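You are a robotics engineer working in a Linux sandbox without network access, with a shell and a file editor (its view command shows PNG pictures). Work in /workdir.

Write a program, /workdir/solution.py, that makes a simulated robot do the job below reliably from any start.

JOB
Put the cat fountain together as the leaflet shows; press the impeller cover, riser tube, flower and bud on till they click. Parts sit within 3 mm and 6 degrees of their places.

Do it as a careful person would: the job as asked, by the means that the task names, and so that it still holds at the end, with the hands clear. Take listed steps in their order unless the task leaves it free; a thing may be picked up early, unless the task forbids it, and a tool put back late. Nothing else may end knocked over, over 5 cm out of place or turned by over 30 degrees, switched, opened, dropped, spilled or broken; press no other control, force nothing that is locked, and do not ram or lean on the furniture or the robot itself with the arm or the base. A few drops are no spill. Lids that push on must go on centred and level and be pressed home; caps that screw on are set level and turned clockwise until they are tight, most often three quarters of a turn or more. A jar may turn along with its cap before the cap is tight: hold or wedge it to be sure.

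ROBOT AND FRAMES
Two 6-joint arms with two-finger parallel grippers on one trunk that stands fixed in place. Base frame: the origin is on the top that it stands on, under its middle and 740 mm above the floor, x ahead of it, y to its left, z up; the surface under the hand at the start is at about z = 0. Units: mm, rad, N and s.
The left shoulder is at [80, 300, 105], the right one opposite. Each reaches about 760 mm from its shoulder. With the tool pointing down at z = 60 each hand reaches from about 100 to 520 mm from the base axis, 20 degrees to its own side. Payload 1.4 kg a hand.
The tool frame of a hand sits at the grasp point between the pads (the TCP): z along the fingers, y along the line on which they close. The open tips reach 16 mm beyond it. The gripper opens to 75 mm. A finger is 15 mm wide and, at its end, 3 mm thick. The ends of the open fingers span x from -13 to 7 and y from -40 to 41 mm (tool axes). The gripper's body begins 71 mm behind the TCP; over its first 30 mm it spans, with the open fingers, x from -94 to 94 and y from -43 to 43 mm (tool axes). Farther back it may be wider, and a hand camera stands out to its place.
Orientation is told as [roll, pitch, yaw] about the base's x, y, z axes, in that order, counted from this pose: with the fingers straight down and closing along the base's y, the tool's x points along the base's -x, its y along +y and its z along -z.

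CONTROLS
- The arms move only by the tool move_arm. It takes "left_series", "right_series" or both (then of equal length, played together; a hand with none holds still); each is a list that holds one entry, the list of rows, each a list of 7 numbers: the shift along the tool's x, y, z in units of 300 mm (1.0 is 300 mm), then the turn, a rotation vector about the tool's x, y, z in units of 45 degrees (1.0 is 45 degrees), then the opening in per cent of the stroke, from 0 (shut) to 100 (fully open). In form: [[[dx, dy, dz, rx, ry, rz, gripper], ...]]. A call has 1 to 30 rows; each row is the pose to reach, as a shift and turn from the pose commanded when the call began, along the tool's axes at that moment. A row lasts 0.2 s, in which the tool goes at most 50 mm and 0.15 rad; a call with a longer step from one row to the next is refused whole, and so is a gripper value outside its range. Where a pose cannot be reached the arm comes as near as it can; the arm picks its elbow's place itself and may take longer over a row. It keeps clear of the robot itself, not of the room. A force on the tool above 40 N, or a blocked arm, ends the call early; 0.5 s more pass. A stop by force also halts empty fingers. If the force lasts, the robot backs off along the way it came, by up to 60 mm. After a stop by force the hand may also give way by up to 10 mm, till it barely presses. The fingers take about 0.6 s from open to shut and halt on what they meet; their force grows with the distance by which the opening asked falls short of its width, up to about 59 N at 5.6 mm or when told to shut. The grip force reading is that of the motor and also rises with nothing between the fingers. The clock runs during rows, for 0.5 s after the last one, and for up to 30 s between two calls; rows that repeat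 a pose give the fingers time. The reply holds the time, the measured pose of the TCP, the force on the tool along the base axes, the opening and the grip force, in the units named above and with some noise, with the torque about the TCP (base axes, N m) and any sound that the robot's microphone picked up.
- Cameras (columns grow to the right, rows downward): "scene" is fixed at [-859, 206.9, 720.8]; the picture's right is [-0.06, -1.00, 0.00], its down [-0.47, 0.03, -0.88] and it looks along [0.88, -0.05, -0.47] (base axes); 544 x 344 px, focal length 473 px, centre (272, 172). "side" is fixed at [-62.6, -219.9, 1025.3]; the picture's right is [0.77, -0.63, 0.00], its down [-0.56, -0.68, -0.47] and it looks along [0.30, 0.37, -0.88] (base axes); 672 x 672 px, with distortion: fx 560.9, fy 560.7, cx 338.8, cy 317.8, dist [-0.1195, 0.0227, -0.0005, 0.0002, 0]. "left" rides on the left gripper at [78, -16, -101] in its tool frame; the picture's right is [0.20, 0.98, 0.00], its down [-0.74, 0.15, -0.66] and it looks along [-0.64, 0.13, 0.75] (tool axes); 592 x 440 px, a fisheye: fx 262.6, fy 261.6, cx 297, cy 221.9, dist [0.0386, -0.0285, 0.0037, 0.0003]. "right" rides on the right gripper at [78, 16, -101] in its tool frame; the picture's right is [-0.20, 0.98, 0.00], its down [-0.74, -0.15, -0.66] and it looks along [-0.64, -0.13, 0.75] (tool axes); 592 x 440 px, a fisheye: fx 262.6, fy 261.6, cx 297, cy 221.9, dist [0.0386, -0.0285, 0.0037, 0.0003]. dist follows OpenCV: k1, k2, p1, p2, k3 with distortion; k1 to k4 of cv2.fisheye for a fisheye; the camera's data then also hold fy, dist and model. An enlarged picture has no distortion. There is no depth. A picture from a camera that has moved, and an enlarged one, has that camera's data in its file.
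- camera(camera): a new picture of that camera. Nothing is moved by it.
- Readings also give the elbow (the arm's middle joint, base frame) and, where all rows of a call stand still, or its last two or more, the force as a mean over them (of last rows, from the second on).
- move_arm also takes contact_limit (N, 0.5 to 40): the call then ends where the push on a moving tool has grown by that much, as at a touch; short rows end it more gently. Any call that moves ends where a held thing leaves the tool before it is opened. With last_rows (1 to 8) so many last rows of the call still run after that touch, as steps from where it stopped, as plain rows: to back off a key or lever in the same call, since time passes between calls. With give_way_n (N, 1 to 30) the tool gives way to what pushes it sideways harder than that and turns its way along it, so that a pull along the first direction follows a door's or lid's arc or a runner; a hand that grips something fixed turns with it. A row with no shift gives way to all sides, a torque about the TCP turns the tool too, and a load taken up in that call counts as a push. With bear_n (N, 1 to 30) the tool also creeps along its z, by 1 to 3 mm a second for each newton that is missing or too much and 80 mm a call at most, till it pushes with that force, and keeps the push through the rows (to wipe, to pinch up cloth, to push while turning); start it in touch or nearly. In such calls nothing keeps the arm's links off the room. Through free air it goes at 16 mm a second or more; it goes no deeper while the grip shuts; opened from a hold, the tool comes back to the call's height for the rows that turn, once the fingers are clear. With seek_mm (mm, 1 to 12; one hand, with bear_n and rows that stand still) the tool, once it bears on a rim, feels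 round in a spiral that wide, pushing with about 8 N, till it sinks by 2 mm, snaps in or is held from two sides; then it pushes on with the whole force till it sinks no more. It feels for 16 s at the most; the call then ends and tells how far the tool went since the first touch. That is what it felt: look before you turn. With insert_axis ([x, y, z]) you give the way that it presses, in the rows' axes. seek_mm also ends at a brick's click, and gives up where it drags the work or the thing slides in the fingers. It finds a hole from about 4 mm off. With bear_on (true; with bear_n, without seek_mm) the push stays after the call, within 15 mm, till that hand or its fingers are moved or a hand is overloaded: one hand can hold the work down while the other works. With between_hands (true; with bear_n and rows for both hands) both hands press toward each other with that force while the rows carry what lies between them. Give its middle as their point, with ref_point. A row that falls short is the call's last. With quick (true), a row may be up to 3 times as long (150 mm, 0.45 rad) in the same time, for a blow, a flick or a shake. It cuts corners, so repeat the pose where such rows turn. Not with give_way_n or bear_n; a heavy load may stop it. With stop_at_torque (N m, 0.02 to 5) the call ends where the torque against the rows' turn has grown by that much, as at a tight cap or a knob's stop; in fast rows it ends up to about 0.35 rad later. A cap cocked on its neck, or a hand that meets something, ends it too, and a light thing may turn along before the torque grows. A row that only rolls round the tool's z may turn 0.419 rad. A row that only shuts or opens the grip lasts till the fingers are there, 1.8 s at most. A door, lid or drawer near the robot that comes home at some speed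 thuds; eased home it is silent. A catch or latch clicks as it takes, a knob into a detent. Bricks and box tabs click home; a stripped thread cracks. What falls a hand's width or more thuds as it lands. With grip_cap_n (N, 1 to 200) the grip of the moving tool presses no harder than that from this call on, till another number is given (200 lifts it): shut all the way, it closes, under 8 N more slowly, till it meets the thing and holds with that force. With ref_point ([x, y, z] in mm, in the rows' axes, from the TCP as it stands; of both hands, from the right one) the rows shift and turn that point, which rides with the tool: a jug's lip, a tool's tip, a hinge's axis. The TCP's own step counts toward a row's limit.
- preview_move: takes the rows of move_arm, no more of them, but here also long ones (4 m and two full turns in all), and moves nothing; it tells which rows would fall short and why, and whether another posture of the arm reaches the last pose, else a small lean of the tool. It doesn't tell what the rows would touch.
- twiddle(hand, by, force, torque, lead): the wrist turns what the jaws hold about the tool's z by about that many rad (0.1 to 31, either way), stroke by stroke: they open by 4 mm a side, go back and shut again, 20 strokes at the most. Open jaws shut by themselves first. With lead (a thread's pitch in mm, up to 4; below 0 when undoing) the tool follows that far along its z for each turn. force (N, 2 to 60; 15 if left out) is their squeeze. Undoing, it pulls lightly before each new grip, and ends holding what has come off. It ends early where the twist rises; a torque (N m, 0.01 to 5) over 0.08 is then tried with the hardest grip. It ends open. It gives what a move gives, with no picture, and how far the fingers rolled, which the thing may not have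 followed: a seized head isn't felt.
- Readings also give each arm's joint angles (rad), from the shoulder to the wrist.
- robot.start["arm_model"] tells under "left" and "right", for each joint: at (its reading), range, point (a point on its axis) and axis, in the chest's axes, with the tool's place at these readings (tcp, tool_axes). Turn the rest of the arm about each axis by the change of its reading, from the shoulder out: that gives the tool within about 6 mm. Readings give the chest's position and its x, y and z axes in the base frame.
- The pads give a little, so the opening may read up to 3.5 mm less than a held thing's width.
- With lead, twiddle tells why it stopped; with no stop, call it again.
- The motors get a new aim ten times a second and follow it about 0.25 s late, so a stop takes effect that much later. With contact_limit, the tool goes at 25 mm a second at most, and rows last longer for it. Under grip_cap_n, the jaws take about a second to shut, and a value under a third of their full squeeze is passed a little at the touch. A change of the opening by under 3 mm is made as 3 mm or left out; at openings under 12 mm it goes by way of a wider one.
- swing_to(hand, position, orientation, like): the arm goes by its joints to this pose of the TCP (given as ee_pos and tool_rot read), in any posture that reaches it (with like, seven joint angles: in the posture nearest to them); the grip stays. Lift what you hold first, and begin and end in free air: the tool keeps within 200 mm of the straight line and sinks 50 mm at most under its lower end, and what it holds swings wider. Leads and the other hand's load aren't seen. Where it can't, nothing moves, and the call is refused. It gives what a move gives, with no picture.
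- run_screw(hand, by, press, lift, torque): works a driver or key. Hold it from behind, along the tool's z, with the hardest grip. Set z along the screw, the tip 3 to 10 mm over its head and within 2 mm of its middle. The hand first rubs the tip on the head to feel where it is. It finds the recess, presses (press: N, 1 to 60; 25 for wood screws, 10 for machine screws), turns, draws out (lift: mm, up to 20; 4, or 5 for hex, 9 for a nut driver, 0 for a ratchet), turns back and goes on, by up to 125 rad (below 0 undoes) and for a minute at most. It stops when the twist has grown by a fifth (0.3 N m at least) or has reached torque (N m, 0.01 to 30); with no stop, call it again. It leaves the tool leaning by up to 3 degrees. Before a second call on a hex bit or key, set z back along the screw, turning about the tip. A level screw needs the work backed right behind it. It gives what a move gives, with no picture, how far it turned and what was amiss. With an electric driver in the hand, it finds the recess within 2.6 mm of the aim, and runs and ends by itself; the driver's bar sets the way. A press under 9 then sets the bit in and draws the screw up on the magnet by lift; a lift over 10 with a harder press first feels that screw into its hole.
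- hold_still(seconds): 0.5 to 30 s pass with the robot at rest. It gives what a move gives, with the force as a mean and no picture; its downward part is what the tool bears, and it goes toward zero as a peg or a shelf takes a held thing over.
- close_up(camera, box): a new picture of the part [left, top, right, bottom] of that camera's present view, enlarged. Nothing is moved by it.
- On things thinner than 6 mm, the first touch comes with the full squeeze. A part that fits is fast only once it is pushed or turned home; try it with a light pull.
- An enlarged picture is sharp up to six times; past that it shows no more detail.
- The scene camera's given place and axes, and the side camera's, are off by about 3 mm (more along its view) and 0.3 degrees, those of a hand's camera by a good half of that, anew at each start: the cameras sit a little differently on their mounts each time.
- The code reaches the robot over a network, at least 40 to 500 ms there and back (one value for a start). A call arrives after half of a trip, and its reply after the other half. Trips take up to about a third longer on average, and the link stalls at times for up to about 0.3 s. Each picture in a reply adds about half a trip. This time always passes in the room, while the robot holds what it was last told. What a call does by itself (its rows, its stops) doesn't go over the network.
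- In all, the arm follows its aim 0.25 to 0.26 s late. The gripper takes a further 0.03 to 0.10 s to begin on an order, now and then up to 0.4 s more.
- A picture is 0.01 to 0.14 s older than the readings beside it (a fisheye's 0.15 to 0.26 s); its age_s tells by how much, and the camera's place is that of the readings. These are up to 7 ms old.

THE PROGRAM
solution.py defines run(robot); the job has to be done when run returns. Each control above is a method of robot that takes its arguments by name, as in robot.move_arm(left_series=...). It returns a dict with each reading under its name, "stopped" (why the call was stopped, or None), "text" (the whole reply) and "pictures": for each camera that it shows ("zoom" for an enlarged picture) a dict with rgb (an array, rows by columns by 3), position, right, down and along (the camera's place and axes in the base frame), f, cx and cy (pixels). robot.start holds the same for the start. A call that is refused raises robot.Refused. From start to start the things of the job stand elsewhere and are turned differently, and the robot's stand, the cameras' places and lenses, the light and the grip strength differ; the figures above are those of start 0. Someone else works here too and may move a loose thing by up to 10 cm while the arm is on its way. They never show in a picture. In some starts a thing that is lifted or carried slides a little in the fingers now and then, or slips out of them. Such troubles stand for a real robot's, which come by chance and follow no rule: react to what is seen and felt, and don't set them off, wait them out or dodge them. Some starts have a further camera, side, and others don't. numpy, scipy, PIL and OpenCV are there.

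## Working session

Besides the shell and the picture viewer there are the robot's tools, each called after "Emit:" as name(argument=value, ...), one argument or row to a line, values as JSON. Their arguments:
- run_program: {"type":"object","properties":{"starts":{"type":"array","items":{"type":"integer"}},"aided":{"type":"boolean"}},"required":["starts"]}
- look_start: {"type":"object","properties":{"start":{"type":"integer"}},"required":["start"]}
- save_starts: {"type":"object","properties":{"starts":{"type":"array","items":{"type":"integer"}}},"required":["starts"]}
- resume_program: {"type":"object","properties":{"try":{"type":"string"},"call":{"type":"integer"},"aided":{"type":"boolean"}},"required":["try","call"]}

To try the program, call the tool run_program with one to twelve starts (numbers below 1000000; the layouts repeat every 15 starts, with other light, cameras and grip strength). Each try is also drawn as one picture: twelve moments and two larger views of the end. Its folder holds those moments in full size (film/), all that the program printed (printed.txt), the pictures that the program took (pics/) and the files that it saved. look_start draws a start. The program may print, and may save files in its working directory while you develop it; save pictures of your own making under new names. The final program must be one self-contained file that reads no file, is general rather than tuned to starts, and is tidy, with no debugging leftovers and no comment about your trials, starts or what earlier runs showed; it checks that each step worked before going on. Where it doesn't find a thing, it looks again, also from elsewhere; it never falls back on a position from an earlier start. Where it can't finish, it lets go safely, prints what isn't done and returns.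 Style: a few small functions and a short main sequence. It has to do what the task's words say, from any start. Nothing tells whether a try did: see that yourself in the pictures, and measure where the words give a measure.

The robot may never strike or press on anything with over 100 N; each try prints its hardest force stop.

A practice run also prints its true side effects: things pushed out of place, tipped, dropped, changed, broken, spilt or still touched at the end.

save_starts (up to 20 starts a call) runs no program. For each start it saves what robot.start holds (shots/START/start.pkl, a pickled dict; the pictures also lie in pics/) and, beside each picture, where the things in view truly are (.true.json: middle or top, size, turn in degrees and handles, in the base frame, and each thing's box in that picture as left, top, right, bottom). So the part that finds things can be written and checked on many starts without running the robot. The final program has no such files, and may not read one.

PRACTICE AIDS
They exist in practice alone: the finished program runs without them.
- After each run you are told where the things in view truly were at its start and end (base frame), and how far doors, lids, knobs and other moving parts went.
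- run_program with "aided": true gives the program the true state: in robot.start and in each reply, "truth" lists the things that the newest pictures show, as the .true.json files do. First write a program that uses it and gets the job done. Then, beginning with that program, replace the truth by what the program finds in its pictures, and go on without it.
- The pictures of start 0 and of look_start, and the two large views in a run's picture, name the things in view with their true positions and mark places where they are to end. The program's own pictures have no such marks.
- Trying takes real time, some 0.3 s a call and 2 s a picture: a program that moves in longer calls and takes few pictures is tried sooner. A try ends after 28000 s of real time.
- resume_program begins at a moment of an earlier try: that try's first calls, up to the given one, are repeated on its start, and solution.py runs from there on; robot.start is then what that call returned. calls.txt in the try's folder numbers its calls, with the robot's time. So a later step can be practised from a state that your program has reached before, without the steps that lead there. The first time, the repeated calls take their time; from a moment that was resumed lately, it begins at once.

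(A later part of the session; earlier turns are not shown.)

```bash
cd /workdir && ls && wc -l src/*.py && cat src/g_act.py
```

```text
__pycache__
bf.py
build.sh
ck.txt
dev.py
dims.py
ds.py
e1.py
ed.py
fd.py
fd2.py
final.py
final.sh
final_044.py
fountain.py
fr.pkl
fr.py
fr2.py
fw.py
gh.py
harness.py
hs.py
kk.py
lay.py
lg.sh
lo.py
m.py
nb.py
nb2.py
nb3.py
o1.txt
o2.txt
old
pf.py
pics
pl.py
poses.pkl
rf.py
rp.py
runs
sc.py
sc2.py
sc3.py
sc4.py
shots
sl.py
sm.sh
so.py
sol_dev.py
solution.py
sq.py
sq2.py
src
src_028
src_034
src_041
src_043
st.py
start0
sv.py
t.py
t1.py
t2.py
t3.py
t4.py
t5.py
t6.py
t7.py
tj.py
tp.py
tr.py
tt.py
upto.txt
v
y3.py
ye.py
ye2.py
   60 src/a_base.py
  364 src/b_arm.py
  157 src/c_parts.py
  136 src/d_see.py
  294 src/e_plan.py
  102 src/f_find.py
  420 src/g_act.py
 1533 total
# ---------------------------------------------------------------- the work

SURE = 0.42                                            # share of its edges that shows where a part truly is
TRIES = 8
SPIRAL = [place(*(0.85 * k ** 0.5 * place(yaw=2.4 * k)[:3, 0]), 0.0015 * k * (-1) ** k) for k in (0, 0, *range(2, 13))]


class Job:
    """The two arms and what they know of the things on the table."""

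    def __init__(self, robot):
        self.arms = [Arm(robot, name) for name in ('left', 'right')]
        self.things = [Part('trunk', place(), TRUNK)] + [Part('foot', arm.foot, FOOT) for arm in self.arms]
        self.basin, self.seated, self.lost, self.table, self.sightings = Part('basin', place()), [], None, None, 0
        for arm, arm.other in (self.arms, self.arms[::-1]):
            arm.swing(arm.q + [0, -0.15, -0.05, 0, 0, 0])
            self.park(arm, [PARK * arm.mirror])

    def loose(self, kind=None):
        return [thing for thing in self.things if thing.kind in LOOKS and kind in (None, thing.kind) and thing not in self.seated]

    def park(self, arm, path=None):
        if abs(arm.q - PARK * arm.mirror).max() > 0.05:
            arm.follow(path or sum(route(arm, arm.hand(arm.links(PARK * arm.mirror)), self.things), []))
        balls = arm.hand_balls(75)
        arm.parked = np.vstack([np.c_[apply(arm.hand(), balls[:, :3]), balls[:, 3]], arm.arm_balls(arm.q)])

    def tour(self, arm):
        """Pictures from all round the table."""
        views, arm.grip = [], 75
        for q in SURVEY:
            arm.follow([q * arm.mirror])
            views.append(arm.look())
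        self.park(arm, [PARK * arm.mirror])
        arm.wood = wood_tint(views)
        return views

    def missing(self, thing, views):
        """Whether the views show the thing's place without it."""
        inside = self.seated if thing is self.basin else []
        twin, others = thing.joined(inside), [other for other in self.things if other not in (thing, *inside)]
        if thing.kind == 'leaflet' or sum(len(edges_in(view, twin, [twin] + others)[0]) for view in views) < 0.1 * len(thing.outline[0]):
            return False
        return fit(twin, views, others, *twin.doubt(3)) < 0.8 * SURE

    def seek(self, kind, chart, angles):
        """Finds a thing of this kind, or None. The basin takes along what is in it."""
        if kind != 'basin':
            return find(Part(kind, place()), chart, self.things, angles)
        whole = find(self.basin.joined(self.seated), chart, [t for t in self.things if t not in self.seated], inside=self.seated)
        if whole:
            self.shift_fountain(whole.pose @ inv(self.basin.pose))
            self.sightings = 0
        return whole and self.basin

    def survey(self):
        """Looks the table over, and finds what is not known yet or no longer where it was."""
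        views, first = [view for arm in self.arms if not arm.load for view in self.tour(arm)], self.table is None
        if first:
            calibrate(self.arms, views)
        chart, loads = Chart(views), [arm.load for arm in self.arms]
        gone = [thing for thing in self.loose() if thing not in loads and self.missing(thing, best_views(thing, views, self.things, 3))]
        doubted = {thing.kind: thing for thing in self.loose() if thing is self.lost and thing not in gone}
        self.things = [thing for thing in self.things if thing not in (self.lost, *gone)]
        self.table, self.lost = chart.spots() if first else self.table, None
        for kind in LOOKS:
            angles = sorted({0, 0 if first else TIPPED.get(kind, 0)})
            for _ in range(1 + (kind == 'filter') - sum(thing.kind == kind for thing in self.things)):
                self.things += filter(None, [self.seek(kind, chart, angles) or doubted.pop(kind, None)])
                note('found', kind, self.things[-1].kind == kind and np.r_[self.things[-1].middle(), lean_of(self.things[-1].pose)])

    def shift_fountain(self, move):
        for part in (self.basin, *self.seated):
            part.pose = move @ part.pose

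    def travel(self, arm, goal):
        """Goes over everything to above the goal, sees that nothing there has been moved, and goes down to it."""
        self.park(arm.other)
        over, down = route(arm, goal, self.things)
        arm.follow(over)
        view = arm.look()
        for thing in self.loose():
            if thing is not arm.load and norm((thing.pose - goal)[:2, 3]) < thing.radius + 120 and self.missing(thing, [view]):
                self.expect(arm, thing, 4)
        arm.follow(down or [arm.q])

    def locate(self, arm, part, far, lean=0.4, sure=SURE):
        """Measures the part's pose anew, if it shows. What is put together moves as one, and soon its heading is settled."""
        inside = self.seated if part is self.basin else []
        twin, view = part.joined(inside), arm.look(part.middle(), part.radius + 3 * far)
        twin.pose = place(*part.pose[:3, 3], yaw_of(part.pose)) if lean_of(part.pose) < 2 else part.pose
        others = [thing for thing in self.things if thing not in (part, *inside)]
        spin = 1.5 if part in self.seated else 0.02 if part is self.basin and self.sightings >= 3 else None
        if fit(twin, [view], others, *twin.doubt(far, lean, spin), SEARCHES) < sure:
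            return False
        if part in (self.basin, *self.seated):
            self.shift_fountain(twin.pose @ inv(part.pose) if part is self.basin else pose(twin.middle() - part.middle()))
        part.pose, self.sightings = twin.pose, self.sightings + (part is self.basin)
        return True

    def expect(self, arm, part, far):
        """Measures the part's pose anew; it has to be about where it was."""
        if not self.locate(arm, part, far):
            self.lost = self.basin if part in self.seated else part
            raise Trouble('the %s is not where it was' % part.kind)

    def drag(self, arm, part):
        """Pinches a far part, draws it nearer and lets it go."""
        way, pull = plan_drag(arm, part, self.things) or (None, None)
        if not way:
            raise Trouble('there is no way to draw the %s nearer' % part.kind)
        note('way', lean_of(way[0][0]), pull)
        planned, (first, arm.grip), (last, wide) = part.middle(), way[0], way[-1]
        self.travel(arm, hover(arm, pose(20 * unit(pull)) @ first, 15))
        for k, (hand, opening) in enumerate(way[:-1]):
            if k < 2:
                self.expect(arm, part, 4 - 2 * k)
            if opening != arm.grip:
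                arm.fingers(opening)
            goal = pose(part.middle() - planned) @ hand
            arm.follow(arm.line(goal, 1.5))
            if part.kind != 'sleeve' and (k < 2 or part.kind != 'flower'):
                arm.nudge(goal, -16 * UP, 1)
            note('entry', (arm.hand() - goal)[:3, 3])
        arm.fingers(0, grip_cap_n=min(HOLDS[part.kind][0].force + 3, 20))
        note('pinched', arm.opening)
        part.pose = pose(pull) @ part.pose
        first, last = pose(part.middle() - planned) @ [first, last]
        arm.follow(arm.lines([pose(6 * unit(pull) + 12 * UP) @ goal, place(z=9) @ last, last], 4))
        note('dragged', arm.opening, (arm.hand() - last)[:3, 3])
        arm.fingers(wide)
        arm.follow(arm.lines([last, first, pose(18 * unit(pull) + 2 * UP) @ first], 3))
        self.expect(arm, part, 8)

    def put_aside(self, part):
        every = all_grasps(self.arms, part)
        ways = options(every, part, part.pose, 30, self.things)
        if not ways:
            raise Trouble('no hand reaches the %s' % part.kind)
        _, k = cheapest(every, ways, ways, 1)
        self.pick(part, every[k], ways[k][1])
        self.unload()

    def draw_in(self, due):
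        """Draws all far parts nearer, before the growing fountain stands in the way. A part that hinders this is put aside."""
        parts = sorted((thing for thing in self.loose() if thing.kind in HOLDS), key=lambda thing: remoteness(self.arms, thing))
        for part in [part for part in parts if too_far(self.arms, part, self.things, part is due)]:
            beside = [other for other in parts if 0 < norm(other.middle() - part.middle()) < 230 + other.radius]
            for obstacle, arm in itertools.product([None, *beside], self.arms):
                if plan_drag(arm, part, [thing for thing in self.things if thing is not obstacle]):
                    note('== drag', part.kind, arm.name, obstacle and obstacle.kind)
                    if obstacle:
                        self.put_aside(obstacle)
                    self.drag(arm, part)
                    break

    def pick(self, part, grasp, hand):
        arm, planned = grasp.arm, part.pose

        def goal():
            return (part.pose if part.kind in TURNS else unspun(part.pose, planned)) @ inv(planned) @ hand

        arm.grip = gap(grasp)
        self.travel(arm, hover(arm, hand, max(part.top() + 30 - hand[2, 3], 35)))
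        self.expect(arm, part, 4)
        arm.follow(arm.line(place(z=2) @ goal(), 6))
        self.locate(arm, part, 1.5)
        arm.nudge(goal(), -8 * UP, 0.8)
        note('at', twist(inv(goal()) @ arm.hand())[:3])
        self.take(part, grasp)

    def take(self, part, grasp):
        """Shuts the fingers on the part and lifts it."""
        arm = grasp.arm
        arm.fingers(0, grip_cap_n=grasp.force)
        note('gripped', arm.opening)
        if not 0.6 * grasp.width < arm.opening < grasp.width + 6:
            raise Trouble('the fingers did not get hold of the %s' % part.kind)
        arm.load, arm.grasp, arm.held = part, grasp, gripped(inv(arm.hand()) @ part.pose, grasp)
        arm.follow(arm.line(hover(arm, arm.hand(), 30), 6))

    def check_load(self, arm):
        """Measures how the part lies in the fingers, if it shows."""
        part, before = arm.load, arm.held
        view = arm.look(part.middle(), part.radius + 8)
        if part.kind == 'sleeve':
            view.pose = arm.hand() @ np.diag([1, arm.grasp.width / (arm.opening + 0.8), 1, 1]) @ inv(arm.hand()) @ view.pose
        fits = []
        for spread, handicap in ((1.5, 1, 1.5, 0.5, 2.5, 2), 0), ((3, 1, 3, 1, 6, 7), 0.1 if part.kind == 'sleeve' else 0.06):
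            twin, others = part.at(part.pose), [thing for thing in self.things if thing is not part]
            fits.append((fit(twin, [view], others, spread, arm.hand() @ place(z=-8), SEARCHES) - handicap, twin.pose))
        share, T = max(fits, key=lambda found: found[0])
        if share > SURE:
            part.pose, arm.held = T, inv(arm.hand()) @ T
        note('held', twist(arm.held @ inv(before)) * [1, 1, 1, 57, 57, 57])
        return share > SURE

    def let_go(self, arm, opening):
        arm.rest()
        arm.load = None
        arm.fingers(opening)

    def rise(self, arm, level):
        arm.follow(column(arm, arm.hand(), arm.hand_balls(arm.grip), level + 15) or [arm.q])

    def sink(self, arm, goal, force, enough=-2.5):
        """Lowers the hand till the load meets something or is low enough. Returns how far above the goal it then is."""
        for _ in range(30):
            before = (arm.hand() - goal)[2, 3]
            if before < enough:
                break
            arm.follow(arm.line(place(z=max(before - 6, enough - 2)) @ goal, 1.6), force)
            note('  sink', (arm.hand() - goal)[:3, 3], np.array(arm.reply[arm.name + '_ft_force']), arm.clicked or '')
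            if before - (arm.hand() - goal)[2, 3] < 0.8:
                break
        return (arm.hand() - goal)[2, 3]

    def set_down(self, arm, spot):
        part, hand = arm.load, best_turn(arm.grasp, arm.load, spot, 30, self.things)[1]
        if hand is None:
            raise Trouble('there is no room to put the %s down' % part.kind)
        self.travel(arm, hover(arm, hand, 30))
        self.check_load(arm)
        spot = unspun(spot, hand @ arm.held)
        if lean_of(inv(hand) @ arm.holding(spot)) < 12 and arm.solve(arm.holding(place(z=4) @ spot)) is not None:
            hand = arm.holding(spot)
        arm.follow(arm.line(place(z=4) @ hand, 6))
        self.sink(arm, hand, 0.5)
        self.let_go(arm, gap(arm.grasp))
        self.rise(arm, part.top())
        part.pose = spot if lean_of(spot) > 25 else place(*part.pose[:2, 3], 0, yaw_of(part.pose))

    def cross(self, arm, goal, host):
        """Brings the load from the lookout to above the goal, high enough to pass over its host."""
        high = hover(arm, goal, 28)
        for _ in range(5):
            if leeway(arm, arm.hand(), high, host) > 8:
                return arm.follow(arm.line(high, 8))
            arm.follow(arm.line(hover(arm, arm.hand(), 10), 4))
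        raise Trouble('the %s hangs too low to pass over the %s' % (arm.load.kind, host.kind))

    def thread(self, arm, mouth, depth):
        """Brings the load past a rim that it meets at this pose, trying one offset after the other. Returns how it went aside."""
        part, bias = arm.load, np.zeros(3)
        twisted = 0.006 if part.kind in TURNS else 0.1
        for offset in SPIRAL:
            aside = pose(bias) @ mouth @ offset @ inv(mouth)
            goal, tip = arm.holding(aside @ mouth), arm.held[:3, 3]
            arm.nudge(goal, tip, 0.3, twisted, 3)
            for size in (0, 5, 9):
                before = (arm.hand() - goal)[2, 3] if size else -1
                arm.stir(goal, tip, size, twisted)
                note('  dip', offset[:2, 3], size, (part.pose - mouth)[:3, 3], lean_of(part.pose), np.array(arm.reply[arm.name + '_ft_force']))
                if (arm.hand() - goal)[2, 3] < before - 0.7 and self.sink(arm, goal, 2, -depth) < -depth:
                    return aside
            self.check_load(arm)
            if lean_of(arm.grasp.pose @ arm.held) > 12:
                break
            ray, height = part.pose[:3, 3] - (arm.hand() @ arm.mount)[:3, 3], (part.pose - mouth)[2, 3]
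            if height < -depth:
                return aside
            bias = ray / ray[2] * np.clip(height, -2, 2) / 2
            arm.follow(arm.line(arm.holding(place(z=max(height, 0) + 5) @ mouth), 2))
        raise Trouble('the %s does not go into its place' % part.kind)

    def slip_on(self, arm, mouth):
        """The sleeve fits only once it has sprung back, so the fingers let it go by degrees and shake it down between them."""
        goal, tip = arm.holding(mouth), arm.held[:3, 3]
        arm.nudge(goal, tip, 0.25, spare=1)
        note('  over', (arm.load.pose - mouth)[:3, 3], lean_of(arm.load.pose))
        for opening, sizes in (46, (0, 3)), (49.5, (6,)):
            self.let_go(arm, opening)
            for size in sizes:
                with contextlib.suppress(Trouble):
                    arm.stir(goal, tip, size, force=0)

    def press(self, arm, goal):
        """Presses ever harder till the part clicks."""
        for force in (14, 21, 27, 32):
            if not arm.clicked:
                with contextlib.suppress(Trouble):
                    arm.follow(arm.line(place(z=(arm.hand() - goal)[2, 3] - 2) @ goal, 1.5), force)
                    note('  press', force, twist(inv(goal) @ arm.hand()) * [1, 1, 1, 57, 57, 57], np.array(arm.reply[arm.name + '_ft_force']), arm.clicked or '')
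        if not arm.clicked:
            raise Trouble('there was no click')

    def insert(self, arm, step, host):
        part = arm.load
        hand = best_turn(arm.grasp, part, host.pose @ pose(step.seat), step.gates[0] + 16, self.things)[1]
        if hand is None:
            raise Trouble('the %s arm does not reach the place of the %s' % (arm.name, part.kind))
        yaw = yaw_of(inv(host.pose) @ hand @ arm.held)

        def seat(height):
            return host.pose @ place(z=height) @ place(*step.seat, np.pi * round(yaw / np.pi) if part.kind in TURNS else yaw)

        entry = arm.holding(seat(step.gates[0]))
        self.travel(arm, lookout(arm, entry, host, self.things) if host.kind == 'tube' else hover(arm, entry, 40))
        if not self.check_load(arm) or lean_of(arm.grasp.pose @ arm.held) > 9:
            raise Trouble('the %s has shifted in the fingers' % part.kind)
        self.expect(arm, host, 2.5 if host is not self.basin and self.locate(arm, self.basin, 4) else 4)
        if host.kind == 'tube':
            self.cross(arm, arm.holding(seat(step.gates[0])), host)
        arm.follow(arm.line(hover(arm, arm.holding(seat(step.gates[0])), 16), 12))
        arm.clicked = False
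        for gate in step.gates:
            arm.follow(arm.line(arm.holding(seat(gate + 4)), 2))
            self.check_load(arm)
            if host.kind != 'tube':
                self.locate(arm, host, 0.7)
            if part.kind == 'sleeve':
                self.slip_on(arm, seat(gate))
            else:
                aside = self.thread(arm, seat(gate), min(5, 0.6 * gate))
        if arm.load:
            self.sink(arm, arm.holding(aside @ seat(0)), 2)
        if step.clicks:
            self.press(arm, arm.holding(aside @ seat(0)))
        self.let_go(arm, gap(arm.grasp))
        released = arm.hand()
        if not self.sits(arm, part, seat(0)) and not step.clicks:
            self.take_back(arm, part, released)
            raise Trouble('the %s did not sit in its place' % part.kind)
        part.pose = seat(0) if part.kind in TURNS else unspun(seat(0), part.pose)
        self.seated.append(part)

    def sits(self, arm, part, seat):
        """Whether the part shows at its seat, before or after the hand has risen from it."""
        part.pose = seat if part.kind in TURNS else unspun(seat, part.pose)
        found = self.locate(arm, part, 2, 1.5, 0.53)
        self.rise(arm, max(part.top(), self.basin.top()))
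        found = found or self.locate(arm, part, 2, 1.5, 0.53)
        off = inv(seat) @ part.pose
        note('off', twist(off) * [1, 1, 1, 57, 57, 57])
        return found and norm(off[:3, 3]) < 4 and lean_of(off) < 4 and (part.kind not in TURNS or abs(yaw_of(off)) < 0.07)

    def take_back(self, arm, part, hand):
        """Grips the part again where it was let go; a sleeve that has tipped lies wider and lower."""
        if part.kind == 'sleeve':
            arm.grip, hand = 75, place(z=-5) @ hand
        arm.follow(arm.line(hand, 5))
        arm.nudge(hand, -8 * UP, 0.8)
        part.pose = arm.hand() @ arm.held
        self.take(part, arm.grasp)

    def fit_next(self):
        """Does the next step of the leaflet."""
        step = STEPS[len(self.seated)]
        part = min(self.loose(step.kind), key=lambda thing: remoteness(self.arms, thing), default=None)
        host = next(thing for thing in (self.basin, *self.seated) if thing.kind == step.host)
        if not part or self.basin not in self.things:
            raise Trouble('the %s is not to be seen' % ('basin' if part else step.kind))
        self.draw_in(part)
        if host.kind == 'tube':
            host.pose = unspun(host.pose, self.basin.pose)
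        for _ in range(6):
            if lean_of(part.pose) > 25:
                grasp, hand, stop = plan_righting(self.arms, part, self.things, self.table)
            else:
                grasp, hand, stop = plan_carry(self.arms, part, host.pose @ pose(step.seat), step.gates[0] + 24, self.things, self.table)
            note('==', part.kind, grasp.arm.name, lean_of(grasp.pose), stop is not None and stop[:2, 3])
            self.pick(part, grasp, hand)
            if stop is None:
                return self.insert(grasp.arm, step, host)
            self.set_down(grasp.arm, stop)
        raise Trouble('the %s does not come within reach of its place' % part.kind)

    def retreat(self):
        """Draws the hands back."""
        for arm in self.arms:
            if not arm.load and not arm.grip:
                arm.fingers(min(arm.opening + 18, 75))
            arm.failures.append(arm.hand())
            self.park(arm)
            arm.swing(arm.q)

    def unload(self):
        """Puts down what is still held, well away from where the basin was if that is not to be seen."""
        table = self.table[norm(self.table - self.basin.middle(), axis=1) > 270 * (self.basin not in self.things)]
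        for arm in self.arms:
            for spot in free_spots(arm.load, self.things, table, np.array([300, 100 * arm.side, 0])) if arm.load else ():
                if best_turn(arm.grasp, arm.load, spot, 30, self.things)[0] < 15:
                    return self.set_down(arm, spot)


def unspun(T, like):
    """The pose turned about its own z till it is most like the other."""
    return T @ place(yaw=-yaw_of(inv(like) @ T))


def gripped(held, grasp):
    """Where a part comes to lie in the hand as the fingers centre it."""
    held = pose(turn=np.arcsin(held[1, 2]) * unit(np.cross([0, 1, 0], held[:3, 2]))) @ held
    held[1, 3] = inv(grasp.pose)[1, 3]
    return held


def attempt(robot, *actions):
    """Whether the actions all went through."""
    try:
        for action in actions:
            action()
    except (Trouble, robot.Refused, ValueError) as trouble:
        print('Setback:', trouble)
        return False
    return True


def run(robot):
    job = Job(robot)
    afresh = job.retreat, job.survey, job.unload, job.fit_next
    while len(job.seated) < len(STEPS):
        if not (job.seated and attempt(robot, job.fit_next) or any(attempt(robot, *afresh) for _ in range(TRIES))):
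            print('Not in place:', ', '.join(step.kind for step in STEPS[len(job.seated):]))
            break
    any(attempt(robot, job.unload, job.retreat) for _ in range(TRIES))


def note(*words):
    pass
```

```bash
cd /workdir; cat harness.py; cat build.sh final.sh sol_dev.py
```

```text
"""dev harness: logging, checkpoints, overlays"""
import sys,os,pickle,time,traceback,cv2,numpy as np,dev,fountain as F
S={}
def note(*w): print(S['r'].n,*[round(float(x),2) if isinstance(x,(float,np.floating)) else x for x in w])
def tr(kind,near):
    ts=[t for n,ts in S['r'].truth.items() for t in ts if dev.NAMES.get(n)==kind]
    return min(ts,key=lambda t:np.linalg.norm(near-t['centre'])) if ts else None
def patch():
    F.note=note;fit=F.fit
    def fit2(part,views,parts,spread,*a,**k):
        if views[0].lens.get('model')=='fisheye':
            q=fit(part,views,parts,spread,*a,**k)
            if spread[0]==3 and q<.5:note('  check',part.kind,q,len(views))
            return q
        b=part.pose;q=fit(part,views,parts,spread,*a,**k);t=tr(part.kind,part.middle())
        note('  fit',part.kind,q,'moved',F.twist(F.inv(b)@part.pose)*[1,1,1,57,57,57],*(('err',part.middle()-t['centre'],'true',t['centre'],t['tilt']) if t else ()))
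        v=views[-1];pickle.dump(dict(n=S['r'].n,kind=part.kind,q=q,pose=part.pose,before=b,spread=spread,cam=v.pose,clear=np.packbits(v.clear),lens=dev.pack({'pictures':{0:v.lens}}),truth=t,held=spread[1]==1 and spread[0]>1,opening=v.opening,hand=v.arm.hand(),others=[(p.kind,p.pose) for p in parts if p is not part and p.kind in F.SHAPES]),open('fits.pkl','ab'))
        cv2.imwrite('f%03d_%s.jpg'%(S['r'].n,part.kind),dev.overlay(views[-1],[part]+[p for p in parts if p is not part],only=[part],gamma=.7));return q
    F.fit=fit2
class P(pickle.Pickler):
    def persistent_id(s,o): return 'r' if o is S['r'] else None
class U(pickle.Unpickler):
    def persistent_load(s,i): return S['r']
def save(job):
    with open('ck%03d.pkl'%S['r'].n,'wb') as f:P(f).dump((job,S['r'].n,S['r'].truth,dev.pack(S['r'].start)))
def begin(robot,ck=None):
    sys.stdout=open('out.txt','w',buffering=1);np.set_printoptions(precision=1);S['r']=r=dev.Logged(robot);patch()
    if robot.start['time_s']>0:
        C=[U(open('/workdir/runs/'+c,'rb')).load() for c in ck.split()]
        job,r.n,r.truth,st=min(C,key=lambda c:sum(np.linalg.norm(np.subtract(a.reply[a.name+'_ee_pos'],robot.start[a.name+'_ee_pos'])) for a in c[0].arms));r.start=dev.unpack(st)
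        job.sightings=getattr(job,'sightings',3*bool(job.seated))
        for a in job.arms:
            a.failures=getattr(a,'failures',[])
            if (a.lead[1]-a.lead[0]).mean()>.015:a.lead,a.kick=np.zeros((2,6)),F.KICK
        for p in job.things:
            if p.kind in F.SHAPES:p.__init__(p.kind,p.pose)
        return r,job
    return r,None
def truth_parts(r):
    return [F.Part(dev.NAMES[n],dev.tpose(t),F.LEAFLET if n=='leaflet' else None) for n,ts in r.truth.items() for t in ts]
#!/bin/bash
# joins src/*.py into fountain.py
cd /workdir && cat src/[a-z]_*.py > fountain.py
#!/bin/bash
# fountain.py without its notes -> final.py
cd /workdir && ./build.sh && python - <<'PY'
import re
s=open('fountain.py').read()
s=s[:s.index('\n\ndef note')]
s=re.sub(r'(?m)^ +note\(.*\n','',s)
open('final.py','w').write(s);compile(s,'final','exec')
PY
import sys
sys.path.insert(0,'/workdir')
from fountain import *
import harness as H, traceback
def run(robot):
    robot,job=H.begin(robot,open('/workdir/ck.txt').read().strip())
    job=job or Job(robot);most,tries=map(int,open('/workdir/upto.txt').read().split())
    def nxt():H.save(job);job.fit_next()
    def back():
        if job.table is not None:H.save(job)
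        job.retreat()
    afresh=back,job.survey,job.unload,nxt
    while len(job.seated)<most:
        if not (job.table is not None and attempt(robot,nxt) or any(attempt(robot,*afresh) for _ in range(tries))):break
    else:
        if most==11:attempt(robot,job.unload,job.retreat)
    print('END',len(job.seated))
```

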